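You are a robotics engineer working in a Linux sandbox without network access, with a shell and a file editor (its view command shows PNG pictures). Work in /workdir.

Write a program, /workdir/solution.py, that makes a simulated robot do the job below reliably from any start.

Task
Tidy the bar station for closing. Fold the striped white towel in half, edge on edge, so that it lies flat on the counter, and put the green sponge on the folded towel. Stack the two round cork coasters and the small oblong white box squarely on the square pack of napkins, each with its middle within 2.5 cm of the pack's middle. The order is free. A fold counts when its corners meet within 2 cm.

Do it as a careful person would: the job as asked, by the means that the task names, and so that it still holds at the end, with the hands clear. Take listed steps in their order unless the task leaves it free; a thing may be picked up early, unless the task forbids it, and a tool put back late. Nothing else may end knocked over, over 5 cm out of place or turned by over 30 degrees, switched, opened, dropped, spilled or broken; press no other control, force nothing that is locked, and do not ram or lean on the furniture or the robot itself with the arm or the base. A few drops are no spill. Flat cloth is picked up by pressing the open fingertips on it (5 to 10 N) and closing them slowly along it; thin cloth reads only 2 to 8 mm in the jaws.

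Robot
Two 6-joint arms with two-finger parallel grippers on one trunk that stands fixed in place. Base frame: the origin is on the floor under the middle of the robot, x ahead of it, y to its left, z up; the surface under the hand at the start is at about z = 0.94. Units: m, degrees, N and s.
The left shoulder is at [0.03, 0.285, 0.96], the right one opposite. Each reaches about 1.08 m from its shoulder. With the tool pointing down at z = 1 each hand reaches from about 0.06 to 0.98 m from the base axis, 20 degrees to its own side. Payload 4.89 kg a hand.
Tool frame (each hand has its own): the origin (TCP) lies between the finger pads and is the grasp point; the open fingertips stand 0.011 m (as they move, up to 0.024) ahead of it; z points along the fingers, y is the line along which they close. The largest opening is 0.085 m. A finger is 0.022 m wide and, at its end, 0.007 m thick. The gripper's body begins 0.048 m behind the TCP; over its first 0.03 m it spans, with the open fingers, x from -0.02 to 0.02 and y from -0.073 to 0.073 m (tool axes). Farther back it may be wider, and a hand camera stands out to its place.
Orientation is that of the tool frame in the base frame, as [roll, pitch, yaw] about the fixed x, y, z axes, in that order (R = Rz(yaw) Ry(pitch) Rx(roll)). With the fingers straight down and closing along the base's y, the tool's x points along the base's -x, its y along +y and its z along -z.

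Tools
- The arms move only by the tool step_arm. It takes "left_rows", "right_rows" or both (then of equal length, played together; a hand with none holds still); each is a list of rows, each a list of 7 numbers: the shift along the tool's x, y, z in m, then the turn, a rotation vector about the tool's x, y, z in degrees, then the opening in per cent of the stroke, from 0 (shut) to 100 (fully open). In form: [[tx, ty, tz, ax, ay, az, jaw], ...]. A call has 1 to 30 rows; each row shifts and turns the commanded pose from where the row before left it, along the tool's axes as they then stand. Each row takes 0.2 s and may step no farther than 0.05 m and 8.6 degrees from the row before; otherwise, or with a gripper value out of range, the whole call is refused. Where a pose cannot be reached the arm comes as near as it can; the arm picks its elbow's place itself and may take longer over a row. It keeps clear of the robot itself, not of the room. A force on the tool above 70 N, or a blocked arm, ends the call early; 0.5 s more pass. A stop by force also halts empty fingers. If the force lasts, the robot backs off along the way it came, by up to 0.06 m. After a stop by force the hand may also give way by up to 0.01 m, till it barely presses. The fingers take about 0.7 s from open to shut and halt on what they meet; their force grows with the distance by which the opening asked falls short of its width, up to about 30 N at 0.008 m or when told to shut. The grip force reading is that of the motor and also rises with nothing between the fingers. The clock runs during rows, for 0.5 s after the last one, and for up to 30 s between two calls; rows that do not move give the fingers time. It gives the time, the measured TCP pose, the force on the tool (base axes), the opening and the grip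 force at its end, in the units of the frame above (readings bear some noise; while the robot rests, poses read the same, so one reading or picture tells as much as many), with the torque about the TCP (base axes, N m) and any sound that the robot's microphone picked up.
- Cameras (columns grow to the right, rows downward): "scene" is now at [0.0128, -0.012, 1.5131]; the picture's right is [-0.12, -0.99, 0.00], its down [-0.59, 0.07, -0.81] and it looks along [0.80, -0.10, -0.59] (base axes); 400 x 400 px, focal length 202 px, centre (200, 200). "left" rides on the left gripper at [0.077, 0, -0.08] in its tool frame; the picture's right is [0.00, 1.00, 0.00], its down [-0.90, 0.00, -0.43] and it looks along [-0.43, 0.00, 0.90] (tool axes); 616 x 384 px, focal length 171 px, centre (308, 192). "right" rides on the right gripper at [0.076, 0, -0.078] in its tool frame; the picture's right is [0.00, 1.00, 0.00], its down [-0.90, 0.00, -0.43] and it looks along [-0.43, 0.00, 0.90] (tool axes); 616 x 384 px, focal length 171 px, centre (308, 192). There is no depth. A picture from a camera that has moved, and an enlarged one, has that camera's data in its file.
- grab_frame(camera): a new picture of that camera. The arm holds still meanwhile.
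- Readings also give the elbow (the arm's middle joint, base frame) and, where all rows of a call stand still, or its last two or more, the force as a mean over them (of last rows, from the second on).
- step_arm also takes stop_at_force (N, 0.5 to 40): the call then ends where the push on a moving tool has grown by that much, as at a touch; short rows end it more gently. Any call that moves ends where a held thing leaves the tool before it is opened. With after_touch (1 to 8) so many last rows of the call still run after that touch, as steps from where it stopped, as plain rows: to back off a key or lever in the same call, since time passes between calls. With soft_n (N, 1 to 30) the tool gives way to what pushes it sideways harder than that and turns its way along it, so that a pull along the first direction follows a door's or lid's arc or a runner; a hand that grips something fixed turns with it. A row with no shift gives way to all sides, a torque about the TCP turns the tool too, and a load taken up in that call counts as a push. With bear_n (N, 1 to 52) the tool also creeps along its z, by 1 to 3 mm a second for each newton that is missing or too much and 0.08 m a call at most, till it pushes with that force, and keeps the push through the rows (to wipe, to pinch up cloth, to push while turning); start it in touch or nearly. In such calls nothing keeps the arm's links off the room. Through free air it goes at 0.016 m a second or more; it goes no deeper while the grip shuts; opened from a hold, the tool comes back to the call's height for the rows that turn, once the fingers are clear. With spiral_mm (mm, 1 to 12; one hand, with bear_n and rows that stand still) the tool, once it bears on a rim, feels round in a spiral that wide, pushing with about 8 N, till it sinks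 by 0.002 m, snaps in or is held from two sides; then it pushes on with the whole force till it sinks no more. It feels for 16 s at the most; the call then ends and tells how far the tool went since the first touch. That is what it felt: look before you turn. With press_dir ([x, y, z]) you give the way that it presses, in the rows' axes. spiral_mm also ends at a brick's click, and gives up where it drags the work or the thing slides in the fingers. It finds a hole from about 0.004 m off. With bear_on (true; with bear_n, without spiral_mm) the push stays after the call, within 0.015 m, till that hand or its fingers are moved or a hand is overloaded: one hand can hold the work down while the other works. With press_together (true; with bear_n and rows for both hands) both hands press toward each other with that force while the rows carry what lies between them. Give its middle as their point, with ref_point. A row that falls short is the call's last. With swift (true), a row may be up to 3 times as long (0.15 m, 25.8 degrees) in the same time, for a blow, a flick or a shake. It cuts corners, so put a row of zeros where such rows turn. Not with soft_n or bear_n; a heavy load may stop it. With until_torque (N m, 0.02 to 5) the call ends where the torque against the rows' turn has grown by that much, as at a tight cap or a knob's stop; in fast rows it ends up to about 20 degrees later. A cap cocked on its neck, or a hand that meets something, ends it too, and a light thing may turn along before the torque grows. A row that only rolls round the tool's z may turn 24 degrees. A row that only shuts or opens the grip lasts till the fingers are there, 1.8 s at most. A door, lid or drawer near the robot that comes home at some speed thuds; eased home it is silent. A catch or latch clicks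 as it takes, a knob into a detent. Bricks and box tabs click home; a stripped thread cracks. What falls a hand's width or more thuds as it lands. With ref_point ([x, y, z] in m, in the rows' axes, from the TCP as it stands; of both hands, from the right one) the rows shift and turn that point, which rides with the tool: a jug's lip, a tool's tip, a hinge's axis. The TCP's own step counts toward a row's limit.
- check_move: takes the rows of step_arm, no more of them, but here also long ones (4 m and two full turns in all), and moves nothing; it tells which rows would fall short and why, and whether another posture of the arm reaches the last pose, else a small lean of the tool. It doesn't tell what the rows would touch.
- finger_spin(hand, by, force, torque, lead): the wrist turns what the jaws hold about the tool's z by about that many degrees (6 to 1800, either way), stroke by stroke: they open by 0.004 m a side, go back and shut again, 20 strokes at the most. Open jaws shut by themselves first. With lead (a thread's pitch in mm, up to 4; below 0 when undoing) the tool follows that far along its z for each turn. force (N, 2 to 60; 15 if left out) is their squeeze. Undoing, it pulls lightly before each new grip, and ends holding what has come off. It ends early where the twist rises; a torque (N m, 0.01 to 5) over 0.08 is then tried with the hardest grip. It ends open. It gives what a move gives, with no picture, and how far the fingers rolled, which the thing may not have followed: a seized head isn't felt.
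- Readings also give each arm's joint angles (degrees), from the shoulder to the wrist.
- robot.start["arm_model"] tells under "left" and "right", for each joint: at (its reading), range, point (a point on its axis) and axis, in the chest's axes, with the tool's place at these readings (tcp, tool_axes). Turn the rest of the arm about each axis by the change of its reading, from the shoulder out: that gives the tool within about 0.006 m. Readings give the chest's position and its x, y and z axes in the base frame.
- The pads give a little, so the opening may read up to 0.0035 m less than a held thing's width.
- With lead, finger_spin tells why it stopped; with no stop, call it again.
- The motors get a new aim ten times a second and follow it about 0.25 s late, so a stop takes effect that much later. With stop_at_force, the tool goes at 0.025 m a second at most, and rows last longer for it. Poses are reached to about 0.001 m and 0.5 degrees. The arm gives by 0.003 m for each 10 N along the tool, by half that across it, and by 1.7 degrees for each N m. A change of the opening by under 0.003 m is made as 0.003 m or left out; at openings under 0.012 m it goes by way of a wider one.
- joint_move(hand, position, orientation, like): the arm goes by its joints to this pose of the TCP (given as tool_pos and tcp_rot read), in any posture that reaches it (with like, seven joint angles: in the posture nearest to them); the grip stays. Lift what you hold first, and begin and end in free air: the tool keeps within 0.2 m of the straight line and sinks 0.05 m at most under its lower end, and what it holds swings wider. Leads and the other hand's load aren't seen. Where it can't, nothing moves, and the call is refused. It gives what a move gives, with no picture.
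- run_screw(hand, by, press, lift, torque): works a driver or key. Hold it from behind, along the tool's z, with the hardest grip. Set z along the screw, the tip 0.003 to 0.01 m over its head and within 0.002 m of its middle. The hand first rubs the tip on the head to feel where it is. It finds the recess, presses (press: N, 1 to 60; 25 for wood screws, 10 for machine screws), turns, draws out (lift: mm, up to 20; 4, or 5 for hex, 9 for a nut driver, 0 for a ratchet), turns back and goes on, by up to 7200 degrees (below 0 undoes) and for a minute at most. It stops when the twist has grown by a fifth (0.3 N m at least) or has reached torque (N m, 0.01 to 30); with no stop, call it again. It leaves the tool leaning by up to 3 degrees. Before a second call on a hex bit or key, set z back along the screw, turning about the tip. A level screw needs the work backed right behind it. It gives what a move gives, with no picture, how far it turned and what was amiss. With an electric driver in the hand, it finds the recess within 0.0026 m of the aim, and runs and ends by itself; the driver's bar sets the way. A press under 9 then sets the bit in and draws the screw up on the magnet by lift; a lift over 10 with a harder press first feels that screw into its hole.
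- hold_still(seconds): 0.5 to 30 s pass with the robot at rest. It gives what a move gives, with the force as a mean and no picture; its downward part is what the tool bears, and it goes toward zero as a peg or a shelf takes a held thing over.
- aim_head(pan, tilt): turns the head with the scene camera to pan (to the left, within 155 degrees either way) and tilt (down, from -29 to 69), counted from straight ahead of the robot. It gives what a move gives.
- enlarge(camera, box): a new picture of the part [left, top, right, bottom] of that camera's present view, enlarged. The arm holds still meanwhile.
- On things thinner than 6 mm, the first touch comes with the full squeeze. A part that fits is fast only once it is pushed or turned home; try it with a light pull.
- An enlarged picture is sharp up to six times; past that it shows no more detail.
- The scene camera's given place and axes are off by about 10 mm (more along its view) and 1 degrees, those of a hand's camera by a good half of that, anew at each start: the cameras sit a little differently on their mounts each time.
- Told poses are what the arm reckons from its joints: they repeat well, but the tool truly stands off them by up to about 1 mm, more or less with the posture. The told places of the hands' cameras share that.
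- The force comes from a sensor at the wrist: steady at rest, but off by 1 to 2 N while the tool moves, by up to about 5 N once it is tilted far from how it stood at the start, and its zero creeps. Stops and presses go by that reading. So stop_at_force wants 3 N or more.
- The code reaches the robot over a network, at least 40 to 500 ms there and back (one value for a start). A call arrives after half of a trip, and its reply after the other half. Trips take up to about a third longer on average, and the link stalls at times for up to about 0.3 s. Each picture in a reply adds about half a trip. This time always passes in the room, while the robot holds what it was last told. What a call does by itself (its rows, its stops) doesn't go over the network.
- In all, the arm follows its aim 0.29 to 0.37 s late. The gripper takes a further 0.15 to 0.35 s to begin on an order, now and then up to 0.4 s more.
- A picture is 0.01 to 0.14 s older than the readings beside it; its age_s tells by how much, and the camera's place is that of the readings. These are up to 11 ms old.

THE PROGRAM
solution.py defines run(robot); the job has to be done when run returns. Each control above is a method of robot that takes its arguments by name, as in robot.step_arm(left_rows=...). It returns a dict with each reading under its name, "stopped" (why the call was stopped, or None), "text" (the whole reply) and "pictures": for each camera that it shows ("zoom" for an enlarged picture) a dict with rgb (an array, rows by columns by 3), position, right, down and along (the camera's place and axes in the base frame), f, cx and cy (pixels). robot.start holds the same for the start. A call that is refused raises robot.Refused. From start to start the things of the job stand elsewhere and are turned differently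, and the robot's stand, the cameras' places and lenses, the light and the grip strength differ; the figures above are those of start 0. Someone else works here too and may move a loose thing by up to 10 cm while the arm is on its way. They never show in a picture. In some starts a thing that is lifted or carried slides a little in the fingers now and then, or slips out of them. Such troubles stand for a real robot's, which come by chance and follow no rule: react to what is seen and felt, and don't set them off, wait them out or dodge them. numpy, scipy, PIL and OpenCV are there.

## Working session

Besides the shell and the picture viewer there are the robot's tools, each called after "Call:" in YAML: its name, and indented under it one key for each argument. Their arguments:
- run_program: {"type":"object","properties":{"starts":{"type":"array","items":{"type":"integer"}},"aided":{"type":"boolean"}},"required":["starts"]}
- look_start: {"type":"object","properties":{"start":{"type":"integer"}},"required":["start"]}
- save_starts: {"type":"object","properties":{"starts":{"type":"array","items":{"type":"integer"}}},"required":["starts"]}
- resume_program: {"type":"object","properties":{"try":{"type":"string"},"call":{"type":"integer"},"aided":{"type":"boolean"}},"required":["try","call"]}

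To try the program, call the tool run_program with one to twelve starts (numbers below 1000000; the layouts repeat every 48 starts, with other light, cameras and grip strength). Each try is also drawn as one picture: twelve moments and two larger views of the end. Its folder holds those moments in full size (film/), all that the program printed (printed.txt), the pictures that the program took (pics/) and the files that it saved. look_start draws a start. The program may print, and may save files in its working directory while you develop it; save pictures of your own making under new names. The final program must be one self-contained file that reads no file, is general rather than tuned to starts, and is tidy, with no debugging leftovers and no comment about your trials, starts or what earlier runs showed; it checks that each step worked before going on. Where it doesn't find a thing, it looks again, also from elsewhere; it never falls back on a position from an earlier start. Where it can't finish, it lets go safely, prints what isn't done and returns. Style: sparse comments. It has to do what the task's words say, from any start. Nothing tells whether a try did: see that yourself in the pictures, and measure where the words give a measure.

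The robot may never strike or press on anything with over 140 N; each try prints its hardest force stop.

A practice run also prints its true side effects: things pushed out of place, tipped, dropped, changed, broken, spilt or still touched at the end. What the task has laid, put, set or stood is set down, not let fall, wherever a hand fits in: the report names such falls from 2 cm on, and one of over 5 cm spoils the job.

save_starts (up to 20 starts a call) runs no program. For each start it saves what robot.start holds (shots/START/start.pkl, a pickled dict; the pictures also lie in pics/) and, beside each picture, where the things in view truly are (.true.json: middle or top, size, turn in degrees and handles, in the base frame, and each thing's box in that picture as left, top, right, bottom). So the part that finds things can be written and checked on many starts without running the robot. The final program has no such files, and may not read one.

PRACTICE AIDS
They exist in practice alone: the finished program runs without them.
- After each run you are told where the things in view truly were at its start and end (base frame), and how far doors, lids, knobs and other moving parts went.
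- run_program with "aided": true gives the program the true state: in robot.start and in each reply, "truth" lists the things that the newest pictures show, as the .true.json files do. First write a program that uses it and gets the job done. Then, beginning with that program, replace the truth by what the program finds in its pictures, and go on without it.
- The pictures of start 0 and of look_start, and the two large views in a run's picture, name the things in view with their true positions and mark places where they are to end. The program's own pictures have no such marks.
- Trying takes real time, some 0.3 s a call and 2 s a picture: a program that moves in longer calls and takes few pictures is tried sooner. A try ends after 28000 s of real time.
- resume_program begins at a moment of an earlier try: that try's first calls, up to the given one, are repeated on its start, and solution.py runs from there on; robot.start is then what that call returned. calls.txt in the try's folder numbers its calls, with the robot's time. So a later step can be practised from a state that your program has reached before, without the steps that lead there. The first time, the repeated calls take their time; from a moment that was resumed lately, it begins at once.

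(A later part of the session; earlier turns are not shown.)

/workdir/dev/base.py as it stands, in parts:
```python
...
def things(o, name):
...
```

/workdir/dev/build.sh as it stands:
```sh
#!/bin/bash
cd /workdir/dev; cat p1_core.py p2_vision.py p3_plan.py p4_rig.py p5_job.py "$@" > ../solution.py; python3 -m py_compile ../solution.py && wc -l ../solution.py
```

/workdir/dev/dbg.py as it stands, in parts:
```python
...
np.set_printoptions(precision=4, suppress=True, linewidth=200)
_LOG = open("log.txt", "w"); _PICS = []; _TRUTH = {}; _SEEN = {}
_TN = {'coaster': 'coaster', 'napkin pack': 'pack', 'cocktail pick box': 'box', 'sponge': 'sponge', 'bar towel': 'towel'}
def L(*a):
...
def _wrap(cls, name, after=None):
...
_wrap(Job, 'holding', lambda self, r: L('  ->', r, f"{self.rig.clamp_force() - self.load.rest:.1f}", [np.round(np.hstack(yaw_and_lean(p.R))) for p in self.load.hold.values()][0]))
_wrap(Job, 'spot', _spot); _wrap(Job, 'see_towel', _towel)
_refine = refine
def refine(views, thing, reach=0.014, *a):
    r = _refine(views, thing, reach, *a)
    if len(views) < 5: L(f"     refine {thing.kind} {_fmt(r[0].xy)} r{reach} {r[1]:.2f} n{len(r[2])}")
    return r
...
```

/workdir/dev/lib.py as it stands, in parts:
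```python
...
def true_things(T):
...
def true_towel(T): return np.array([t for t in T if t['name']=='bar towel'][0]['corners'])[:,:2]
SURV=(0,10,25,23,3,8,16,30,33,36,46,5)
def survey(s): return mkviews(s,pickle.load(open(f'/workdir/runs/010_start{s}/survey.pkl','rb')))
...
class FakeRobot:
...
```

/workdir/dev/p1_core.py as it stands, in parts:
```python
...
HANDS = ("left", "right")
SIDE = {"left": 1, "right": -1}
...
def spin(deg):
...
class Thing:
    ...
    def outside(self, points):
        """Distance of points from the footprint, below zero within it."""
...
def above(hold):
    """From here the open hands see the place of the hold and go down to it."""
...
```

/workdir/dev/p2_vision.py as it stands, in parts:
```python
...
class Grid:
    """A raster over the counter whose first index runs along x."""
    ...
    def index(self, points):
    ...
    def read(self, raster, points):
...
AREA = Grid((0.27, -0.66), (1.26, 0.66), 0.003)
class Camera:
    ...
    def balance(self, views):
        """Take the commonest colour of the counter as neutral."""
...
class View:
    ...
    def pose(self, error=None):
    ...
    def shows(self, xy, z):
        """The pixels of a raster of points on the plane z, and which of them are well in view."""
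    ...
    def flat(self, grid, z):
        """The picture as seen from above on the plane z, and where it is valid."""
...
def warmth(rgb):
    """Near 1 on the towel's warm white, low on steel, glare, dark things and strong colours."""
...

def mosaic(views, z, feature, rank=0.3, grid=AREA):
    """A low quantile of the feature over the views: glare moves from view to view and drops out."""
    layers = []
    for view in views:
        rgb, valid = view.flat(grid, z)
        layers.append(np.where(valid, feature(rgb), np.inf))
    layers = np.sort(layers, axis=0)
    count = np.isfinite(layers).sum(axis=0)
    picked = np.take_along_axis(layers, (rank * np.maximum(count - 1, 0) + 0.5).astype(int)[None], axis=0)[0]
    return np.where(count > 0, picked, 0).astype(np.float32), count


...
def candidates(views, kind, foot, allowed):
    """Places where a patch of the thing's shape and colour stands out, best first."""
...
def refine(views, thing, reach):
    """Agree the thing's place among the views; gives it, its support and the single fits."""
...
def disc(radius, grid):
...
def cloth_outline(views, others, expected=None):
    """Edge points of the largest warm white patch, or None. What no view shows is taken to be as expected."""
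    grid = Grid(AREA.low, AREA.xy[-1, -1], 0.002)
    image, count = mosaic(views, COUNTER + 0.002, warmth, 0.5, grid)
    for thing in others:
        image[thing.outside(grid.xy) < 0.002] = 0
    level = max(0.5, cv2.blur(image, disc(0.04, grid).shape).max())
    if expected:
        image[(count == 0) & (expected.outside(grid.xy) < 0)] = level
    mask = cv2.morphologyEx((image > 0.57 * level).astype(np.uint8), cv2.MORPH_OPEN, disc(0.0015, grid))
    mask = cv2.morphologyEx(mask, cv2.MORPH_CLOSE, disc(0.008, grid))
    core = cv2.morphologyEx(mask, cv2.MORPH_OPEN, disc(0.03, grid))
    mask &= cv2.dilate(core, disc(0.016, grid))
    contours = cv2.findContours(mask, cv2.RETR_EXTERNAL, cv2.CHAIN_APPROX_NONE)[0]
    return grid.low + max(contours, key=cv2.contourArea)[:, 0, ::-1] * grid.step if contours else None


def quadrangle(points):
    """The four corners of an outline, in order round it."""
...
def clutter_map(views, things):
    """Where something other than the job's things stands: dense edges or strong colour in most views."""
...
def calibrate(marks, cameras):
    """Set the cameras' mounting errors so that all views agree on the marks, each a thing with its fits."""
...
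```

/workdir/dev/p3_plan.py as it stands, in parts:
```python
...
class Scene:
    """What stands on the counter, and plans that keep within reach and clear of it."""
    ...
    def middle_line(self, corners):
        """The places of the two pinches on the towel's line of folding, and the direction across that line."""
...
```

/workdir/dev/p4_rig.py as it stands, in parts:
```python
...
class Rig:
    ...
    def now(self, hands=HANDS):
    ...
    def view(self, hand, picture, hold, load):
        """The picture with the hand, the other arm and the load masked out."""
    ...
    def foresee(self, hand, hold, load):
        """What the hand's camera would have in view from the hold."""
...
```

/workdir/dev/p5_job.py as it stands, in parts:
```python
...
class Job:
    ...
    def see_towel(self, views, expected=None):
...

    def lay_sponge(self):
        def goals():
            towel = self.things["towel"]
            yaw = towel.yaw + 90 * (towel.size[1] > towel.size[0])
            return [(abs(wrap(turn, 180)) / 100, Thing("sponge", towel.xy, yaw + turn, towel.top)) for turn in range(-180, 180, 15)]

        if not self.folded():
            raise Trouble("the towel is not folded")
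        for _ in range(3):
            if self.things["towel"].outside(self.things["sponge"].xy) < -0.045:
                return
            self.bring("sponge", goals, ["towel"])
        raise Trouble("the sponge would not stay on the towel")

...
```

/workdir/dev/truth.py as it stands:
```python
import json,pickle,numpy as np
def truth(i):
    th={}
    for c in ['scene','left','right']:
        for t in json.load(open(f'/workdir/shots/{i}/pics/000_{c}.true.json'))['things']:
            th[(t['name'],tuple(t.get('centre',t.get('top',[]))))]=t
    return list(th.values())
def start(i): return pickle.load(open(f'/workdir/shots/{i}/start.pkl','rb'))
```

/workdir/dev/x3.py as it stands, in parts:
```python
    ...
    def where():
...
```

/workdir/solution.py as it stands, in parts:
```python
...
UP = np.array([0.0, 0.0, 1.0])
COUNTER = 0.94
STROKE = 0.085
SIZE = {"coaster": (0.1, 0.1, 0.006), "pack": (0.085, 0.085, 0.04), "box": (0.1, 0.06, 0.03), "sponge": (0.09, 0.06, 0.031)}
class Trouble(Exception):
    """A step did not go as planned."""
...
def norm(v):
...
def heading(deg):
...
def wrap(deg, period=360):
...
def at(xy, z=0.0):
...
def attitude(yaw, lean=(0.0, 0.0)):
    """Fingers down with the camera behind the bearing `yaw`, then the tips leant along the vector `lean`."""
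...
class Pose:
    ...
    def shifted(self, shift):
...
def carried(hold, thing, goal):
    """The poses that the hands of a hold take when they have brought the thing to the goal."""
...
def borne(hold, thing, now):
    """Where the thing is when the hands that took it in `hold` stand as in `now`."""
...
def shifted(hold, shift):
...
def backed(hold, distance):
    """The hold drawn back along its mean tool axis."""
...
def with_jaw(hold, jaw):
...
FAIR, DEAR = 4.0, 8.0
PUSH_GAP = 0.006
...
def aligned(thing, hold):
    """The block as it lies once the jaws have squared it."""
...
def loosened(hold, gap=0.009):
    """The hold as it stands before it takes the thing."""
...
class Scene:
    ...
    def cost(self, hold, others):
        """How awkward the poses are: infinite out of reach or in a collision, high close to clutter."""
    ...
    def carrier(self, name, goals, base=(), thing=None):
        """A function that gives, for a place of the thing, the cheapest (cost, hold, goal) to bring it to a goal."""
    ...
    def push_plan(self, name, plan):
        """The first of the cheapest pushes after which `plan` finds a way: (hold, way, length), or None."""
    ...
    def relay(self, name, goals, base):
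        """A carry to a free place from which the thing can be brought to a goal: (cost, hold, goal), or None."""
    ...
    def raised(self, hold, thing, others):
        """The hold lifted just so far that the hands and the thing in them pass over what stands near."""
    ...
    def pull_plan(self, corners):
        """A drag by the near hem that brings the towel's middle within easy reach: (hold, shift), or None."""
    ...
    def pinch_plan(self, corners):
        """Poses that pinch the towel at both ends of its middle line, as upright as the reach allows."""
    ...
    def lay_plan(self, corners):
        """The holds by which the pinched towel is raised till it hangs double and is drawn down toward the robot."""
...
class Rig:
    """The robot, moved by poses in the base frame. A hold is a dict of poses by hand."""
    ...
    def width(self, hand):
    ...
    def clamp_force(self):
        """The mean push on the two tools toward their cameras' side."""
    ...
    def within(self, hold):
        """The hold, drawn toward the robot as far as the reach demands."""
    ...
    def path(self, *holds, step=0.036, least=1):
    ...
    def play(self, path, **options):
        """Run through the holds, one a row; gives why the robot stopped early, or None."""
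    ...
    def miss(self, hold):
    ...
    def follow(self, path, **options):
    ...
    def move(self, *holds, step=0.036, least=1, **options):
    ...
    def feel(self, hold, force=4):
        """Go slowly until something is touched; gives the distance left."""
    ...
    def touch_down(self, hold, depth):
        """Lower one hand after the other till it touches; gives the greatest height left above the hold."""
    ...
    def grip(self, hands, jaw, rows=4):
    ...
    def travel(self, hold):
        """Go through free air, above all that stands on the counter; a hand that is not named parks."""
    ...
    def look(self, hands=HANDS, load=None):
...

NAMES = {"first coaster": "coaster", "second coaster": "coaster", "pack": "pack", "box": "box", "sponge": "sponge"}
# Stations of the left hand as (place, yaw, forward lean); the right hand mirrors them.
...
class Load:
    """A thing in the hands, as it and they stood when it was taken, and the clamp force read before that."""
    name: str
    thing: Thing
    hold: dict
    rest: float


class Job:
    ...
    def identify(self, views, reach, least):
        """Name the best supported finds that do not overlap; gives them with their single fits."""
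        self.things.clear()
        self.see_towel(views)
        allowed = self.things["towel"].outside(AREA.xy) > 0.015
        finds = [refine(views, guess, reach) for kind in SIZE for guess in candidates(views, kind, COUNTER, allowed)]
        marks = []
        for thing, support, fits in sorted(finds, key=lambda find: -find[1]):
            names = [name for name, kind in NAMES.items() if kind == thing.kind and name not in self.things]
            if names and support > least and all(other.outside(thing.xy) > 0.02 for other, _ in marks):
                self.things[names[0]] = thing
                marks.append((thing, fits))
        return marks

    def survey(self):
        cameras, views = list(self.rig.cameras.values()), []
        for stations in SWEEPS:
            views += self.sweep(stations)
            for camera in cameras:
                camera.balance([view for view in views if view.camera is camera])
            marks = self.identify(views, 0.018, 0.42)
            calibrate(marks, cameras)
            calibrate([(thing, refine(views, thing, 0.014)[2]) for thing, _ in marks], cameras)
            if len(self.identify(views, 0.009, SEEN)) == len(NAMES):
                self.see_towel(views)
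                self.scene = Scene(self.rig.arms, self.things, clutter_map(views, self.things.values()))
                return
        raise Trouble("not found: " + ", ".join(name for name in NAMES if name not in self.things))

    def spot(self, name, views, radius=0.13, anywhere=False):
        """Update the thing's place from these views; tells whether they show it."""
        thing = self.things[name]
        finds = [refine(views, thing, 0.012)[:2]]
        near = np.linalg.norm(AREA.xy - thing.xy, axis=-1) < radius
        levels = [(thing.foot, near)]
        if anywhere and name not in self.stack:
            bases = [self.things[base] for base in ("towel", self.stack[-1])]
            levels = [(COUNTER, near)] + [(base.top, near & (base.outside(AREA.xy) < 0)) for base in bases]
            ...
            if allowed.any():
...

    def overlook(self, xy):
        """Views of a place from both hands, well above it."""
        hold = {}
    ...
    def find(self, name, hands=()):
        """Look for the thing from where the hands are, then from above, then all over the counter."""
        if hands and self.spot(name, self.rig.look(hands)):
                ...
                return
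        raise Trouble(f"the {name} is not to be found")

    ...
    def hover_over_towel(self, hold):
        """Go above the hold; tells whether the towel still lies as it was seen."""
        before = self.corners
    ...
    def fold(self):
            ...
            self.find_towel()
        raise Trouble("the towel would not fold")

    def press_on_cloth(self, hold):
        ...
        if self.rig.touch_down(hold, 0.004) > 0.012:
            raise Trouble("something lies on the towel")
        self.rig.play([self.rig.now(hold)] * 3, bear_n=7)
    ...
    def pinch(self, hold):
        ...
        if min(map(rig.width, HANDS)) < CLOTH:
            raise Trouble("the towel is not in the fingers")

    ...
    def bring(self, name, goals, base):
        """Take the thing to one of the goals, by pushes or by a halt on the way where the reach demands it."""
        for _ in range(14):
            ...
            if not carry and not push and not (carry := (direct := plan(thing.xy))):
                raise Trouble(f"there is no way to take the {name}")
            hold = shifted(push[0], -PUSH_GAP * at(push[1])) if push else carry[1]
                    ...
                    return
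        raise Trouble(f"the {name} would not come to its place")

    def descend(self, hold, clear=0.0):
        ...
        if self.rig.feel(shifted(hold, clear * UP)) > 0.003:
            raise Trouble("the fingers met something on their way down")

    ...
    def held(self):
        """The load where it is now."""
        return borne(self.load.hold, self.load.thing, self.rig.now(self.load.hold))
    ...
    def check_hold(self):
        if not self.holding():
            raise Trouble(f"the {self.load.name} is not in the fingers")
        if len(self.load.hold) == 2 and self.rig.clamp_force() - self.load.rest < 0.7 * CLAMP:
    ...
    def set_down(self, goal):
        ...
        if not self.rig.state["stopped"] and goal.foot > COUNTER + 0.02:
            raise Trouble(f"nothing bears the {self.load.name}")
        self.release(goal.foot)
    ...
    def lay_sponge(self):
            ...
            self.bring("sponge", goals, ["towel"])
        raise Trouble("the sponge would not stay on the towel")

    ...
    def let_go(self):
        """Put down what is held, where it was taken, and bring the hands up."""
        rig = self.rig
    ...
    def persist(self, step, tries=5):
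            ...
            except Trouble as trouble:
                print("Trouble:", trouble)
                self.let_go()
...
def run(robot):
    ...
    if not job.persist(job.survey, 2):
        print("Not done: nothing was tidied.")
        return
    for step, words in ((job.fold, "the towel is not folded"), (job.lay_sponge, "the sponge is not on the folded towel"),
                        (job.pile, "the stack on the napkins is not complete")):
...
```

View /workdir/m1.png

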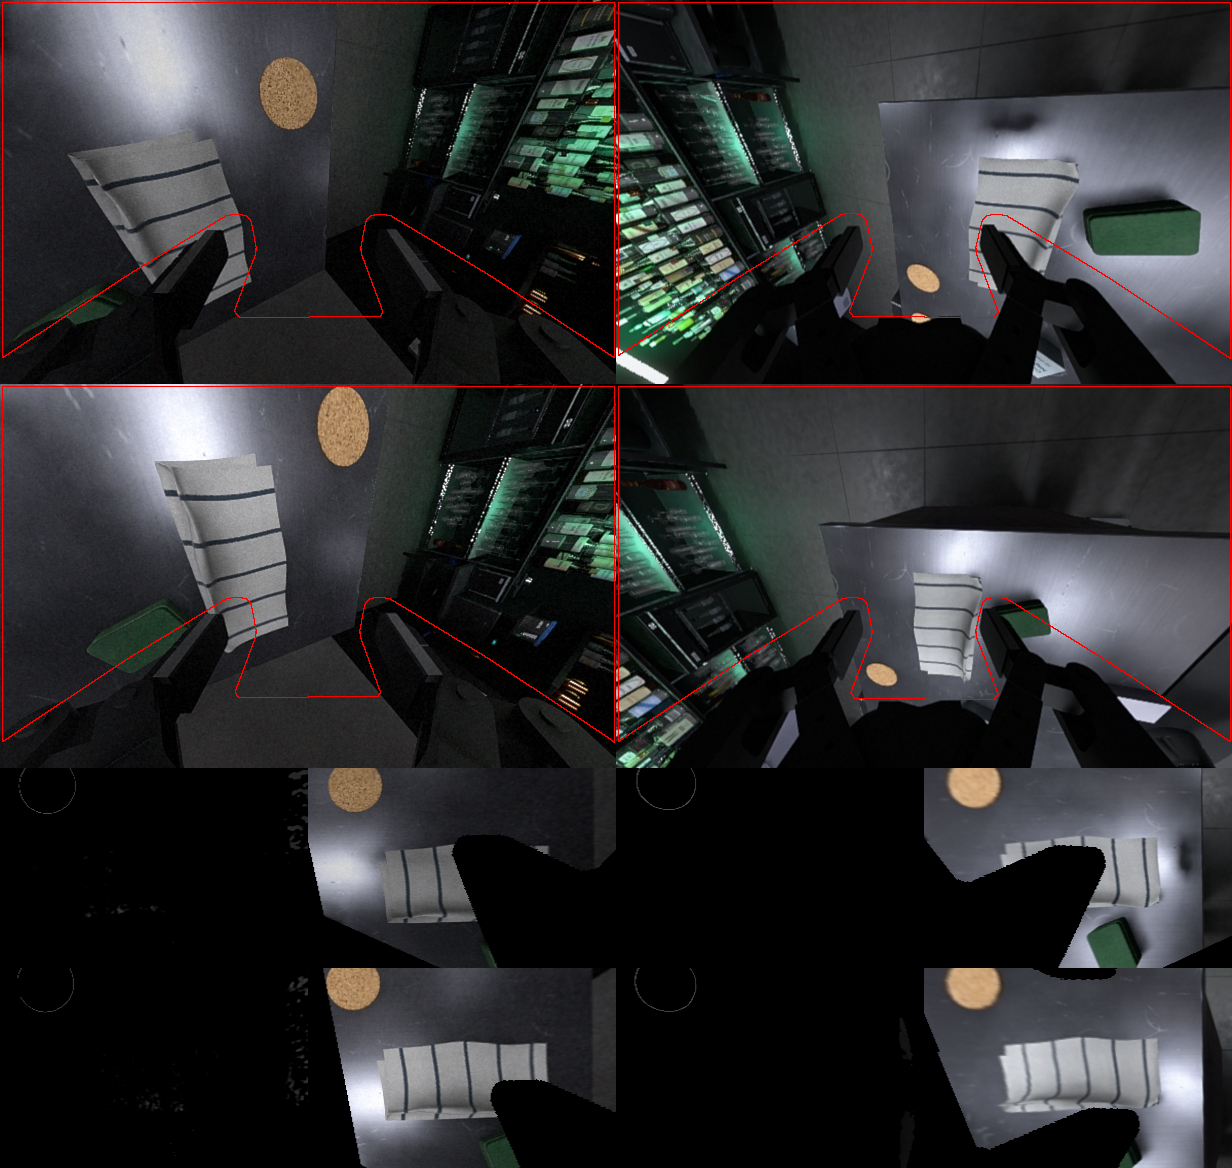

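```bash
cd /workdir/dev; cat >> lib.py <<'E'
def replay(run):
    """job after the recorded survey, and all views by call number"""
    d=glob.glob(f'/workdir/runs/{run}*')[0]; P=pickle.load(open(d+'/pics.pkl','rb')); job=Job(FakeRobot(start(0))); rig=job.rig
    F=sorted((f for f in glob.glob(d+'/pics/*.png') if '/000_' not in f),key=lambda f:int(f.split('/')[-1].split('_')[0]))
    def mk(k):
        l=P[k]; rig.state=l['state']; return rig.view(l['hand'],dict(l['pic'],rgb=cv2.imread(F[k])[...,::-1]),rig.now(),None)
    pos=[0]
    def sweep(st):
        a=pos[0]; pos[0]+=2*len(st); return [mk(k) for k in range(a,pos[0])]
    job.sweep=sweep; job.survey()
    return job,{l['n']:mk(k) for k,l in enumerate(P)}
def flats(views,g,z,feature):
    ims=[]
    for v in views:
        rgb,ok=v.flat(g,z); ims.append(np.vstack([(rgb*ok[...,None])[::-1,::-1],np.dstack([feature(rgb)*200*ok]*3)[::-1,::-1]]))
    cv2.imwrite('/workdir/m1.png',np.hstack(ims)[...,::-1].clip(0,255).astype('u1'))
E
python3 - <<'E'
from lib import *
job,V=replay('021_start24'); print([c.tint for c in job.rig.cameras.values()])
flats([V[k] for k in (42,43,45,46)],Grid((0.65,-0.35),(1.05,0.25),0.002),0.942,warmth)
E
```

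```text
[array([0.9622, 0.9712, 1.0664], dtype=float32), array([0.9465, 0.9714, 1.0813], dtype=float32)]
```

View /workdir/m1.png

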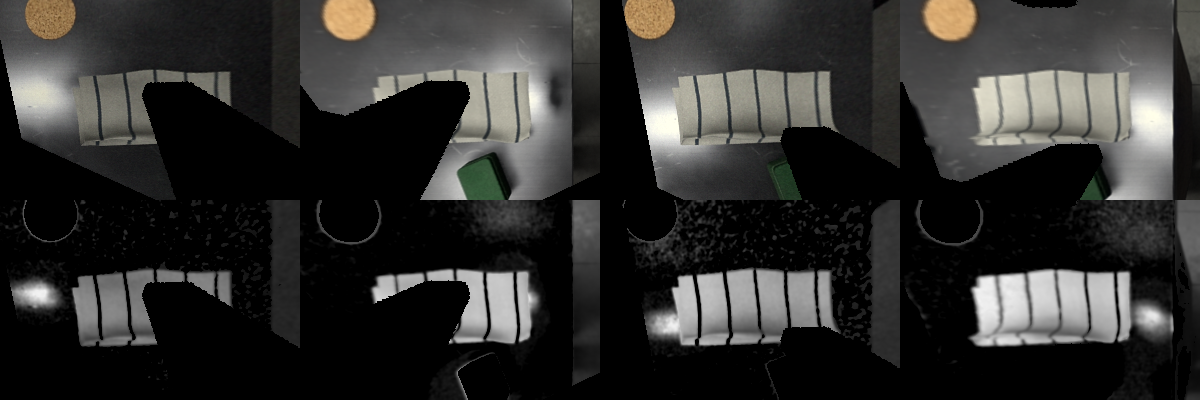

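```bash
cd /workdir/dev; python3 - <<'E'
from lib import *
for s in SURV:
    V,c=survey(s); K=true_towel(truth(s)); ctr=K.mean(0); g=Grid(ctr-0.12,ctr+0.12,0.003); o=[]; gl=[]
    for v in V:
        rgb,ok=v.flat(g,0.942); raw=rgb*v.camera.tint
        if ok.sum()>500: o.append(np.percentile(raw[ok][:,2],90))
        rgb,ok=v.flat(AREA,0.94); raw=rgb*v.camera.tint; w=warmth(rgb); far=ok&(np.abs(AREA.xy-ctr).max(-1)>0.2)&(w>0.5)
        for t in true_things(truth(s)): far&=t.outside(AREA.xy)>0.07
        far=cv2.morphologyEx(far.astype('u1'),cv2.MORPH_OPEN,np.ones((5,5)))>0
        if far.sum()>30: gl.append(int(np.percentile(raw[far][:,2],10)))
    print(s,'towel blue p90',np.round(sorted(o))[[0,len(o)//2,-2,-1]],'false warm blue p10',sorted(gl))
E
```

```text
0 towel blue p90 [188. 205. 208. 218.] false warm blue p10 [89, 92, 95, 99, 127, 132, 182, 241, 247]
10 towel blue p90 [164. 170. 185. 196.] false warm blue p10 [55, 74, 84]
25 towel blue p90 [192. 215. 228. 229.] false warm blue p10 [89, 90, 92, 101, 200, 252, 254, 254, 254]
23 towel blue p90 [205. 226. 252. 252.] false warm blue p10 [87, 88, 88, 88, 89, 89, 90, 91, 105, 147]
3 towel blue p90 [153. 171. 177. 184.] false warm blue p10 [124, 141, 145, 177]
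8 towel blue p90 [149. 166. 173. 178.] false warm blue p10 [123, 141, 152, 161, 163, 167, 182, 239, 242]
16 towel blue p90 [150. 170. 184. 185.] false warm blue p10 [96, 99, 119, 137, 181]
30 towel blue p90 [157. 210. 221. 224.] false warm blue p10 [87, 88, 156, 185, 194, 210, 234, 254]
33 towel blue p90 [156. 160. 174. 198.] false warm blue p10 [86, 88, 140, 192, 196, 230]
36 towel blue p90 [132. 144. 148. 149.] false warm blue p10 [114, 130, 153, 164, 175]
46 towel blue p90 [161. 170. 190. 191.] false warm blue p10 [136, 142, 192, 207, 210, 227, 253]
5 towel blue p90 [132. 165. 185. 193.] false warm blue p10 [84, 86, 108, 113, 130]
```

```bash
cd /workdir/dev; python3 - <<'E'
def sub(f,a,b):
    s=open(f).read(); assert s.count(a)==1,(f,a,s.count(a)); open(f,'w').write(s.replace(a,b))
sub('p2_vision.py','''def mosaic(views, z, feature, rank=0.3, grid=AREA):''','''def mosaic(views, z, feature, rank=0.3, grid=AREA, ceiling=256):''')
sub('p2_vision.py','''        layers.append(np.where(valid, feature(rgb), np.inf))''','''        layers.append(np.where(valid & ((rgb * view.camera.tint).max(axis=2) < ceiling), feature(rgb), np.inf))''')
sub('p2_vision.py','warmth, 0.5, grid)','warmth, RANK, grid, CEIL)')
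sub('p2_vision.py','''    core = cv2.morphologyEx(mask, cv2.MORPH_OPEN, disc(0.03, grid))
''','''    mask = ndimage.binary_fill_holes(mask).astype(np.uint8)
    core = cv2.morphologyEx(mask, cv2.MORPH_OPEN, disc(0.03, grid))
''')
E
cat > t17.py <<'E'
from lib import *
import re,ast,lib
G=lib.__dict__; G['RANK'],G['CEIL']=0.5,256
cases=[]
for d in sorted(glob.glob('/workdir/runs/02[01]_*')):
    run=d.split('/')[-1]; log=open(d+'/log.txt').read().split('\n')
    if 'pinch' not in log: continue
    k=log.index('pinch'); K=np.array(ast.literal_eval(re.search(r'\] (\[\[.*\]\])',log[k-1]).group(1)))[:,:2]
    n=int(re.search(r'#(\d+)',[l for l in log[:k] if l.startswith('  #')][-1]).group(1))
    job,V=replay(run); cases.append((run,K,[V[n+1],V[n+2]],[V[j] for j in (2,3,5,6,8,9,11,12,14,15)],job.things))
pickle.dump(cases,open('towelcases.pkl','wb'))
E
python3 t17.py; cat > t18.py <<'E'
from lib import *
import lib
G=lib.__dict__; cases=pickle.load(open('towelcases.pkl','rb'))
def err(K,C):
    a,ac=Scene.middle_line(None,K); b,_=Scene.middle_line(None,C)
    return [(b[h]-a[h])@ac*1000 for h in HANDS]+[(b[h]-a[h])@spin(90)@ac*1000*SIDE[h] for h in HANDS]
for G['RANK'],G['CEIL'] in ((0.5,256),(0.45,243)):
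    E=[]
    for run,K,hv,sv,th in cases:
        c,sz,yaw=cv2.minAreaRect(K.astype('f4')); exp=Thing('towel',np.array(c),yaw,size=(*sz,0.006))
        o=cloth_outline(hv,[t for t in th.values() if t.kind not in('towel','sponge')],exp); E.append(err(K,quadrangle(o)))
        print(run,np.round(E[-1],1),np.round(cv2.minAreaRect(o.astype('f4'))[1],3))
    print(np.mean(E,0),np.std(E,0))
E
python3 t18.py
```

```text
Traceback (most recent call last):
  File "/workdir/dev/t17.py", line 6, in <module>
    run=d.split('/')[-1]; log=open(d+'/log.txt').read().split('\n')
                              ~~~~^^^^^^^^^^^^^^
FileNotFoundError: [Errno 2] No such file or directory: '/workdir/runs/020_start1/log.txt'
Traceback (most recent call last):
  File "/workdir/dev/t18.py", line 3, in <module>
    G=lib.__dict__; cases=pickle.load(open('towelcases.pkl','rb'))
                                      ~~~~^^^^^^^^^^^^^^^^^^^^^^^
FileNotFoundError: [Errno 2] No such file or directory: 'towelcases.pkl'
```

```bash
cd /workdir/dev; ls ../runs/*/log.txt | tr '\n' ' '; sed -i "s#glob.glob('/workdir/runs/02\[01\]_\*')#[f[:-8] for f in glob.glob('/workdir/runs/02[1-9]*/log.txt')]#" t17.py; python3 t17.py; python3 t18.py
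```

```text
../runs/011_start1/log.txt ../runs/012_start1/log.txt ../runs/012_start10/log.txt ../runs/012_start23/log.txt ../runs/012_start33/log.txt ../runs/021_start10/log.txt ../runs/021_start16/log.txt ../runs/021_start24/log.txt ../runs/021_start30/log.txt ../runs/021_start37/log.txt ../runs/021_start39/log.txt ../runs/021_start45/log.txt ../runs/021_start7/log.txt 021_start10 [ 0.7  0.4 -2.5  1. ] [0.313 0.293]
021_start16 [ 0.1 -0.4 -0.  -3.1] [0.308 0.287]
021_start24 [ 2.6  0.2 -4.  -1. ] [0.305 0.292]
021_start30 [-1.4 -1.7  1.  -1.3] [0.311 0.293]
021_start37 [ 0.9 -1.  -0.  -2.6] [0.308 0.29 ]
021_start39 [ 2.3  3.2 -1.4  0.9] [0.288 0.31 ]
021_start45 [ 0.  -1.1 -1.  -3.3] [0.308 0.288]
021_start7 [-0.1 -0.7 -1.  -0.5] [0.313 0.289]
[ 0.6416 -0.1332 -1.116  -1.2416] [1.2088 1.4345 1.4496 1.5838]
021_start10 [ 1.3  1.7 -2.4 -1. ] [0.309 0.293]
021_start16 [-1.  -1.  -2.  -3.7] [0.306 0.305]
021_start24 [ 3.   1.6 -3.8  1. ] [0.307 0.293]
021_start30 [-2.  -1.  -2.  -2.5] [0.31 0.29]
021_start37 [-0.9 -1.2 -1.  -4.4] [0.305 0.288]
021_start39 [ 1.7  1.9 -3.3 -1. ] [0.307 0.292]
021_start45 [-0.7 -2.2 -4.9 -3.3] [0.302 0.288]
021_start7 [-1.5 -0.5 -0.  -3.5] [0.312 0.29 ]
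[-0.0438 -0.0819 -2.4268 -2.3038] [1.6599 1.4918 1.4469 1.7002]
```

```bash
cd /workdir/dev; sed -i 's/((0.5,256),(0.45,243))/((0.5,243),(0.5,249))/' t18.py; python3 t18.py; python3 - <<'E'
from lib import *
import lib,re
G=lib.__dict__; G['RANK'],G['CEIL']=0.5,256
for r in (24,16,10,30,37,39,45,7):
    job,V=replay(f'021_start{r}'); log=open(f'/workdir/runs/021_start{r}/log.txt').read().split('\n'); k=log.index('lay_sponge')
    n=int(re.search(r'#(\d+)',[l for l in log[:k] if l.startswith('  #')][-1]).group(1)); o=[]
    for G['RANK'],G['CEIL'] in ((0.5,256),(0.5,249),(0.5,243),(0.45,249)):
        job.see_towel([V[n+1],V[n+2]]); o.append(np.round(sorted(job.things['towel'].size[:2]),3))
    print(r,*o); G['RANK'],G['CEIL']=0.5,256
E
```

```text
021_start10 [ 0.7  0.4 -2.5  1. ] [0.313 0.293]
021_start16 [ 0.1 -0.4 -0.  -3.1] [0.308 0.287]
021_start24 [ 2.6  0.2 -4.  -1. ] [0.305 0.292]
021_start30 [-1.4 -1.7  1.  -1.3] [0.311 0.293]
021_start37 [ 0.9 -1.  -0.  -2.6] [0.308 0.29 ]
021_start39 [ 2.3  3.2 -1.4  0.9] [0.288 0.31 ]
021_start45 [ 0.  -1.1 -1.  -3.3] [0.308 0.288]
021_start7 [-0.1 -0.7 -1.  -0.5] [0.313 0.289]
[ 0.6416 -0.1332 -1.116  -1.2416] [1.2088 1.4345 1.4496 1.5838]
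021_start10 [ 0.7  0.4 -2.5  1. ] [0.313 0.293]
021_start16 [ 0.1 -0.4 -0.  -3.1] [0.308 0.287]
021_start24 [ 2.6  0.2 -4.  -1. ] [0.305 0.292]
021_start30 [-1.4 -1.7  1.  -1.3] [0.311 0.293]
021_start37 [ 0.9 -1.  -0.  -2.6] [0.308 0.29 ]
021_start39 [ 2.3  3.2 -1.4  0.9] [0.288 0.31 ]
021_start45 [ 0.  -1.1 -1.  -3.3] [0.308 0.288]
021_start7 [-0.1 -0.7 -1.  -0.5] [0.313 0.289]
[ 0.6416 -0.1332 -1.116  -1.2416] [1.2088 1.4345 1.4496 1.5838]
24 [0.147 0.365] [0.147 0.319] [0.147 0.319] [0.15  0.316]
16 [0.152 0.312] [0.152 0.312] [0.152 0.312] [0.154 0.312]
10 [0.148 0.322] [0.148 0.322] [0.148 0.322] [0.146 0.314]
30 [0.185 0.322] [0.149 0.322] [0.149 0.322] [0.148 0.306]
37 [0.157 0.317] [0.157 0.317] [0.157 0.317] [0.152 0.312]
39 [0.152 0.313] [0.152 0.313] [0.152 0.313] [0.148 0.31 ]
45 [0.16  0.311] [0.151 0.313] [0.151 0.313] [0.151 0.311]
7 [0.155 0.316] [0.155 0.316] [0.155 0.316] [0.151 0.309]
```

```bash
cd /workdir/dev; sed -i 's/warmth, RANK, grid, CEIL)/warmth, 0.5, grid, 246)/' p2_vision.py
cat > p5_job.py <<'E'


# ---------------------------------------------------------------- the job

NAMES = {"first coaster": "coaster", "second coaster": "coaster", "pack": "pack", "box": "box", "sponge": "sponge"}
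# Stations of the left hand as (place, yaw, forward lean); the right hand mirrors them.
SWEEPS = ((((0.5, 0.22, 1.22), 0, 0), ((0.62, 0.24, 1.2), -90, 0), ((0.81, 0.2, 1.14), -60, 22), ((0.75, 0.24, 1.18), 0, 12),
           ((0.62, 0.17, 1.18), 75, 0)),
          (((0.48, 0.32, 1.2), -45, 0), ((0.7, 0.14, 1.14), -20, 5), ((0.9, 0.26, 1.12), -90, 30), ((0.86, 0.14, 1.12), -80, 28)))
SEEN, SURE = 0.46, 0.6
CLAMP = 10
CLOTH = 0.0008


@dataclass
class Load:
    """A thing in the hands, as it and they stood when it was taken, and the clamp force read before that."""
    name: str
    thing: Thing
    hold: dict
    rest: float


class Job:
    def __init__(self, robot):
        self.rig = Rig(robot)
        self.scene, self.things = None, {}
        self.corners, self.whole_towel = None, None
        self.stack, self.load = ["pack"], None
        self.false_alarm = False

    # ------------------------------------------------------------ looking

    def sweep(self, stations):
        views = []
        for (x, y, z), yaw, lean in stations:
            self.rig.travel({hand: Pose(np.array([x, SIDE[hand] * y, z]), attitude(SIDE[hand] * yaw, (lean, 0))) for hand in HANDS})
            views += self.rig.look()
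        return views

    def overlook(self, xy):
        """Views of a place from both hands, well above it."""
        hold = {}
        for hand in HANDS:
            place = np.clip(xy, (0.42, -0.3), (1.05, 0.3)) + (0, SIDE[hand] * 0.13)
            lean = np.interp(norm(place - self.rig.arms[hand].base[:2]), (0.72, 1.02), (0, 33))
            hold[hand] = Pose(at(place - (0.23 * np.tan(np.radians(lean)), 0), COUNTER + 0.23), attitude(-90 * SIDE[hand], (lean, 0)))
        self.rig.travel(self.rig.within(hold))
        return self.rig.look()

    def see_towel(self, views, expected=None):
        others = [thing for thing in self.things.values() if thing.kind not in ("towel", "sponge")]
        outline = cloth_outline(views, others, expected)
        if outline is None:
            return False
        centre, size, yaw = cv2.minAreaRect(outline.astype(np.float32))
        self.things["towel"] = Thing("towel", np.array(centre), yaw, size=(*size, 0.006))
        self.corners = quadrangle(outline)
        return True

    def identify(self, views, reach, least):
        """Name the best supported finds that do not overlap; gives them with their single fits."""
        self.things.clear()
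        allowed = self.things["towel"].outside(AREA.xy) > 0.015 if self.see_towel(views) else np.ones(AREA.xy.shape[:2], bool)
        finds = [refine(views, guess, reach) for kind in SIZE for guess in candidates(views, kind, COUNTER, allowed)]
        marks = []
        for thing, support, fits in sorted(finds, key=lambda find: -find[1]):
            names = [name for name, kind in NAMES.items() if kind == thing.kind and name not in self.things]
            if names and support > least and all(other.outside(thing.xy) > 0.02 for other, _ in marks):
                self.things[names[0]] = thing
                marks.append((thing, fits))
        return marks

    def survey(self):
        cameras, views = list(self.rig.cameras.values()), []
        for stations in SWEEPS:
            views += self.sweep(stations)
            for camera in cameras:
                camera.balance([view for view in views if view.camera is camera])
            marks = self.identify(views, 0.018, 0.42)
            calibrate(marks, cameras)
            calibrate([(thing, refine(views, thing, 0.014)[2]) for thing, _ in marks], cameras)
            if len(self.identify(views, 0.009, SEEN)) == len(NAMES) and self.see_towel(views):
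                self.whole_towel = np.prod(self.things["towel"].size[:2])
                self.scene = Scene(self.rig.arms, self.things, clutter_map(views, self.things.values()))
                return
        raise Trouble("not found: " + ", ".join(name for name in ("towel", *NAMES) if name not in self.things))

    def guesses(self, name, views, radius, any_level):
        """Places where the views may show the thing, on its own level or on any that it can lie on."""
        thing = self.things[name]
        distance = np.linalg.norm(AREA.xy - thing.xy, axis=-1)
        levels = [(thing.foot, distance < (0.04 if thing.kind == "box" and self.aloft(name) else radius))]
        if any_level and name != "pack":
            bases = [self.things[base] for base in ("towel", self.stack[-1]) if base != name]
            levels += [(base.top, (distance < radius) & (base.outside(AREA.xy) < 0)) for base in bases]
            levels += [(COUNTER, distance < radius)] * (thing.foot > COUNTER + 0.002)
        for foot, allowed in levels:
            for other in self.scene.others(name):
                if other.top > foot + 0.002:
                    allowed &= other.outside(AREA.xy) > 0.015 * (other.kind != "towel")
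            if allowed.any():
                yield from candidates(views, thing.kind, foot, allowed)[:3]

    def aloft(self, name):
        return self.things[name].foot > COUNTER + 0.03

    def spot(self, name, views, radius=0.13, any_level=False):
        """Update the thing's place from these views; tells whether they show it."""
        thing = self.things[name]
        found, support, _ = refine(views, thing, 0.012)
        if support < SURE or norm(found.xy - thing.xy) > 0.007:
            finds = [(found, support)] + [refine(views, guess, 0.008)[:2] for guess in self.guesses(name, views, radius, any_level)]
            found, support = max(finds, key=lambda find: find[1] - 0.5 * min(norm(find[0].xy - thing.xy), 0.1))
        if support < SEEN:
            return False
        found = refine(views, found, 0.004)[0]
        self.things[name] = replace(found, yaw=thing.yaw + wrap(found.yaw - thing.yaw, 90 if thing.kind == "pack" else 180))
        if name in self.stack[1:]:
            shift = found.xy - thing.xy
            if self.aloft(name) and norm(shift) > 0.03:
                self.things.update({below: replace(self.things[below], xy=self.things[below].xy + shift) for below in self.stack[:-1]})
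            elif not self.stacked(name, 0.021):
                self.stack.remove(name)
        return True

    def stacked(self, name, tolerance):
        return self.aloft(name) and norm(self.things[name].xy - self.things["pack"].xy) < tolerance

    def find(self, name, hands=()):
        """Look for the thing from where the hands are, then from above, then all over the counter."""
        if hands and self.spot(name, self.rig.look(hands)):
            return
        views = self.overlook(self.things[name].xy)
        if self.spot(name, views, 0.2, True):
            return
        for stations in SWEEPS:
            views += self.sweep(stations)
            if self.spot(name, views, 2, True):
                return
        raise Trouble(f"the {name} is not to be found")

    # ------------------------------------------------------------ the towel

    def find_towel(self):
        for _ in range(3):
            before = self.things["towel"].xy
            if not self.see_towel(self.overlook(before)) and not self.see_towel(self.sweep(SWEEPS[0])):
                raise Trouble("the towel is not to be found")
            if norm(self.things["towel"].xy - before) < 0.03:
                return

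    def towel_share(self):
        """How much of its first area the towel covers."""
        return np.prod(self.things["towel"].size[:2]) / self.whole_towel

    def hover_over_towel(self, hold):
        """Go above the hold; tells whether the towel still lies as it was seen."""
        before = self.corners
        self.rig.travel(above(hold))
        if self.see_towel(self.rig.look(), self.things["towel"]):
            if np.linalg.norm(before[:, None] - self.corners, axis=-1).min(axis=1).max() < 0.012:
                return True
        self.find_towel()
        return False

    def fold(self):
        for _ in range(8):
            if self.towel_share() < 0.75:
                return
            pull = self.scene.pull_plan(self.corners)
            if not self.hover_over_towel(pull[0] if pull else self.scene.pinch_plan(self.corners)):
                continue
            if pull:
                self.drag(*pull)
            else:
                way = self.scene.lay_plan(self.corners)
                self.pinch(self.scene.pinch_plan(self.corners))
                self.lay(way)
            self.find_towel()
        raise Trouble("the towel would not fold")

    def press_on_cloth(self, hold):
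        self.rig.move(backed(hold, 0.05), shifted(hold, 0.02 * UP), step=0.02)
        if self.rig.touch_down(hold, 0.004) > 0.012:
            raise Trouble("something lies on the towel")
        self.rig.play([self.rig.now(hold)] * 3, bear_n=7)

    def drag(self, hold, shift):
        rig = self.rig
        self.press_on_cloth(hold)
        rig.play(rig.path(shifted(rig.now(hold), at(shift)), step=0.012), bear_n=6)
        self.things["towel"] = replace(self.things["towel"], xy=self.things["towel"].xy + shift)
        rig.move(rig.within(backed(rig.now(hold), 0.06)), step=0.02)

    def pinch(self, hold):
        rig = self.rig
        self.press_on_cloth(hold)
        rig.play(rig.path(with_jaw(rig.now(), 0), least=7) + [with_jaw(rig.now(), 0)], bear_n=7)
        rig.move(rig.within(backed(rig.now(), 0.025)), step=0.008)
        if min(map(rig.width, HANDS)) < CLOTH:
            raise Trouble("the towel is not in the fingers")

    def lay(self, way):
        rig = self.rig
        rig.follow([rig.within(hold) for hold in rig.path(way[0], step=0.015)])
        rig.move(*way[1:], step=0.015)
        rig.grip(HANDS, 30)
        self.things["towel"] = replace(self.things["towel"], xy=np.mean([pose.p[:2] for pose in way[-1].values()], axis=0) + (0.07, 0))
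        rig.move(backed(rig.now(), 0.06), step=0.015)

    # ------------------------------------------------------------ carrying and pushing

    def bring(self, name, goals, base):
        """Take the thing to one of the goals, by pushes or by a halt on the way where the reach demands it."""
        just_found = False
        for _ in range(14):
            thing = self.things[name]
            plan = self.scene.carrier(name, goals, base)
            direct = plan(thing.xy, FAIR)
            carry = direct or self.scene.relay(name, goals, base)
            push = None if carry else self.scene.push_plan(name, plan)
            if not carry and not push and not (carry := (direct := plan(thing.xy))):
                raise Trouble(f"there is no way to take the {name}")
            hold = shifted(push[0], -PUSH_GAP * at(push[1])) if push else carry[1]
            try:
                self.rig.travel(above(hold if push else loosened(hold)))
                if not self.spot(name, self.rig.look(hold)) and not just_found:
                    self.find(name)
                    just_found = True
                    continue
                just_found, seen = False, self.things[name]
                hold, moved = carried(hold, thing, seen), norm(seen.xy - thing.xy)
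                if moved > 0.015 or abs(seen.yaw - thing.yaw) > 10:
                    continue
                if moved > 0.003 and not np.isfinite(self.scene.cost(hold if push else loosened(hold), ())):
                    continue
                if push:
                    self.push(name, hold, *push[1:])
                else:
                    self.carry(name, hold, carry[2], bool(direct) and base == self.stack)
                    if direct:
                        return
            except Trouble:
                self.scene.barred.append(hold)
                raise
        raise Trouble(f"the {name} would not come to its place")

    def descend(self, hold, clear=0.0):
        self.rig.move(backed(hold, 0.05), least=4)
        if self.rig.feel(shifted(hold, clear * UP)) > 0.003:
            raise Trouble("the fingers met something on their way down")

    def withdraw(self, hands):
        now = self.rig.now(hands)
        self.rig.move(backed(now, 0.025), backed(now, 0.05), self.rig.within(above(now)), step=0.018)

    def push(self, name, hold, way, length):
        self.descend(hold)
        end = shifted(hold, at((length + PUSH_GAP) * way))
        self.rig.play(self.rig.path(end, step=0.005), stop_at_force=12)
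        self.things[name] = replace(self.things[name], xy=self.things[name].xy + (length - self.rig.miss(end)) * way)
        self.rig.move(self.rig.within(shifted(self.rig.now(hold), at(-0.003 * way))), least=2)
        self.withdraw(hold)
        self.find(name, hold)

    def take(self, name, hold):
        rig, thing = self.rig, self.things[name]
        if thing.kind == "coaster":
            self.descend(loosened(hold), 0.003)
            rest = rig.clamp_force()
            if rig.touch_down(loosened(hold), 0.002) > 0.003:
                raise Trouble("the fingers met something on their way down")
            rig.move(loosened(rig.now(), -0.008), least=3)
            self.clamp()
        else:
            self.descend(loosened(hold))
            hand, = hold
            rig.grip(hold, hold[hand].jaw - 10, 6)
            thing, rest = aligned(thing, hold), 0
        self.load = Load(name, thing, rig.now(hold), rest)
        self.check_hold()

    def clamp(self):
        self.rig.play([self.rig.now()] * 5, bear_n=CLAMP, press_together=True)

    def held(self):
        """The load where it is now."""
        return borne(self.load.hold, self.load.thing, self.rig.now(self.load.hold))

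    def holding(self):
        rig, load = self.rig, self.load
        if len(load.hold) == 2:
            return rig.clamp_force() - load.rest > 0.25 * CLAMP
        hand, = load.hold
        return rig.width(hand) > STROKE * rig.jaw[hand] / 100 + 0.001

    def check_hold(self):
        if not self.holding():
            raise Trouble(f"the {self.load.name} is not in the fingers")
        if len(self.load.hold) == 2 and self.rig.clamp_force() - self.load.rest < 0.7 * CLAMP:
            self.clamp()

    def ferry(self, goal):
        """Move the load, low over what stands between, to above the goal."""
        rig, thing, hold = self.rig, self.held(), self.rig.now(self.load.hold)
        shift, turn = goal.xy - thing.xy, goal.yaw - thing.yaw
        count = int(max(norm(shift) / 0.018, abs(turn) / (2 if len(hold) == 2 else 7))) + 1
        stages = [replace(thing, xy=thing.xy + t * shift, yaw=thing.yaw + t * turn) for t in np.linspace(0, 1, count + 1)]
        others = self.scene.others(self.load.name)
        holds = [rig.within(self.scene.raised(carried(hold, thing, stage), stage, others)) for stage in stages]
        rig.follow(rig.path(shifted(hold, 0.004 * UP), *holds, step=0.02))
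        self.check_hold()

    def vantage(self, goal, target):
        """A halt near the goal from which a camera sees the target past the load, or None."""
        hold, thing, others = self.load.hold, self.load.thing, self.scene.others(self.load.name)
        rim, normals = target.outline()
        band, options = np.stack([rim - 0.008 * normals, rim + 0.008 * normals]), [(np.inf, None)]
        for radius, angle in itertools.product((0.11, 0.13), range(0, 360, 20)):
            halt = replace(thing, xy=goal.xy + radius * heading(angle), yaw=goal.yaw)
            there = self.scene.raised(carried(hold, thing, halt), halt, others)
            if AREA.read(self.scene.inside, halt.xy) > 0 and self.scene.cost(there, others) < FAIR:
                views = [self.rig.foresee(hand, there, borne(hold, thing, there)) for hand in HANDS]
                share = max(view.shows(band, target.top)[1].all(axis=0).mean() for view in views)
                if share > 0.8:
                    options.append((norm(halt.xy - thing.xy) - share, halt))
        return min(options, key=lambda option: option[0])[1]

    def stack_has_moved(self, goal):
        top = self.things[self.stack[-1]]
        if self.false_alarm or not (halt := self.vantage(goal, top)):
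            return False
        self.ferry(halt)
        seen, support, fits = refine(self.rig.look(HANDS, self.held()), top, 0.014)
        return bool(fits) and (support < SEEN or norm(seen.xy - top.xy) > 0.011)

    def set_down(self, goal):
        rig, hands = self.rig, self.load.hold
        self.ferry(goal)
        for _ in range(3):
            rig.feel(shifted(rig.now(hands), UP * (goal.foot - 0.011 - self.held().foot)), 3 + len(hands) / 2)
            if self.held().foot < goal.foot + 0.008:
                break
        if not rig.state["stopped"] and goal.foot > COUNTER + 0.02:
            raise Trouble(f"nothing bears the {self.load.name}")
        self.release(goal.foot)

    def release(self, foot):
        rig, hands, thing = self.rig, self.load.hold, self.held()
        self.things[self.load.name], self.load = replace(thing, foot=foot, yaw=thing.yaw * (len(hands) == 1)), None
        if len(hands) == 2:
            rig.move(shifted(loosened(rig.now(), 0.003), 0.002 * UP), shifted(loosened(rig.now(), 0.011), 0.004 * UP), least=2)
        else:
            rig.grip(hands, 100)
        self.withdraw(hands)

    def carry(self, name, hold, goal, onto_stack):
        self.take(name, hold)
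        if onto_stack and self.stack_has_moved(goal):
            top, before = self.stack[-1], self.things[self.stack[-1]].xy
            self.set_down(self.load.thing)
            self.find(top)
            self.false_alarm = norm(self.things[top].xy - before) < 0.008
        else:
            self.set_down(goal)
            self.false_alarm = False
        self.find(name, hold)

    # ------------------------------------------------------------ the sponge and the stack

    def sponge_on_towel(self):
        return self.towel_share() < 0.75 and self.things["towel"].outside(self.things["sponge"].xy) < -0.045

    def lay_sponge(self):
        for _ in range(3):
            if self.towel_share() >= 0.75 or self.sponge_on_towel():
                return
            towel = self.things["towel"]
            yaw = towel.yaw + 90 * (towel.size[1] > towel.size[0])
            goals = [(abs(wrap(turn, 180)) / 100, Thing("sponge", towel.xy, yaw + turn, towel.top)) for turn in range(-180, 180, 15)]
            self.bring("sponge", goals, ["towel"])
        raise Trouble("the sponge would not stay on the towel")

    def unstacked(self):
        return [name for name in NAMES if name != "sponge" and name not in self.stack]

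    def stack_goals(self, name):
        pack, foot = self.things["pack"], self.things[self.stack[-1]].top
        if name == "box":
            return [((skew / 12) ** 2, Thing("box", pack.xy, pack.yaw + side + skew, foot))
                    for skew in (0, 8, -8, 16, -16) for side in (0, 90, 180, 270)]
        return [(0, Thing("coaster", pack.xy, turn, foot)) for turn in sorted(range(-50, 51, 10), key=abs)]

    def pile(self):
        for _ in range(9):
            if not self.unstacked():
                return
            if not any(map(self.aloft, self.unstacked())):
                self.find(self.stack[-1])
            name = min(self.unstacked(), key=lambda n: (not self.aloft(n), n == "box", norm(self.things[n].xy - self.things["pack"].xy)))
            self.bring(name, self.stack_goals(name), self.stack)
            if self.stacked(name, 0.015):
                self.stack.append(name)
        raise Trouble("the stack would not come together")

    # ------------------------------------------------------------ checks and recovery

    def review(self):
        """Look the whole counter over, so that what has left its place is known to be undone."""
        views = self.sweep(SWEEPS[0])
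        self.see_towel(views, self.things["towel"])
        for name in ("sponge", self.stack[-1]):
            if not self.spot(name, views, 2, True):
                self.find(name)
        free = np.min([thing.outside(AREA.xy) for thing in self.things.values()], axis=0) > 0.035
        for guess in candidates(views, "coaster", COUNTER, free):
            stray, support, _ = refine(views, guess, 0.008)
            if support > SURE and (coasters := [name for name in self.stack if NAMES[name] == "coaster"]):
                self.things[coasters[-1]] = stray
                self.stack.remove(coasters[-1])

    def undone(self):
        if not self.scene:
            return ["the things were not all found, so nothing was tidied"]
        return (["the towel is not folded edge on edge"] * int(not 0.44 < self.towel_share() < 0.61)
                + ["the sponge is not on the folded towel"] * int(not self.sponge_on_towel())
                + [f"the {name} is not on the pack of napkins" for name in self.unstacked()])

    def let_go(self):
        """Put down what is held, where it was taken, and bring the hands up."""
        rig = self.rig
        if self.load and self.holding():
            with suppress(Trouble):
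                self.set_down(self.load.thing)
        if self.load:
            with suppress(Trouble):
                self.release(COUNTER)
        for hand in HANDS:
            if rig.jaw[hand] == 0 and rig.width(hand) > CLOTH:
                with suppress(Trouble):
                    rig.feel({hand: rig.pose(hand).shifted(UP * (COUNTER + 0.015 - rig.pose(hand).lowest))})
                    rig.grip([hand], 30)
        if low := [hand for hand in HANDS if rig.pose(hand).lowest < COUNTER + 0.09]:
            with suppress(Trouble):
                self.withdraw(low)

    def persist(self, step, tries):
        for _ in range(tries):
            try:
                return step()
            except Trouble as trouble:
                print("Trouble:", trouble)
                self.let_go()


def run(robot):
    job = Job(robot)
    job.persist(job.survey, 3)
    for _ in range(2):
        if job.scene and job.undone():
            for step in (job.fold, job.lay_sponge, job.pile, job.review):
                job.persist(step, 4)
    job.persist(lambda: job.rig.travel({}), 2)
    for words in job.undone():
        print("Not done:", words)
E
python3 - <<'E'
s=open('dbg.py').read()
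s=s.replace("_wrap(Job, 'spot', _spot)","_wrap(Job, 'stack_has_moved', lambda self, r, *a: L('  ->', r)); _wrap(Job, 'spot', _spot)")
s=s.replace("def refine(views, thing, reach=0.014, *a):","def refine(views, thing, reach, *a):").replace("if len(views) < 5: L(","if len(views) < 5 or _REV: L(").replace("_PICS = [];","_PICS = []; _REV = [];")
s=s.replace("_refine = refine","_review = Job.review\ndef _rv(self): _REV.append(1); _review(self)\nJob.review = _rv\n_refine = refine")
open('dbg.py','w').write(s)
E
./build.sh dbg.py; python3 -m pyflakes ../solution.py 2>/dev/null | head
```

```text
1478 ../solution.py
```

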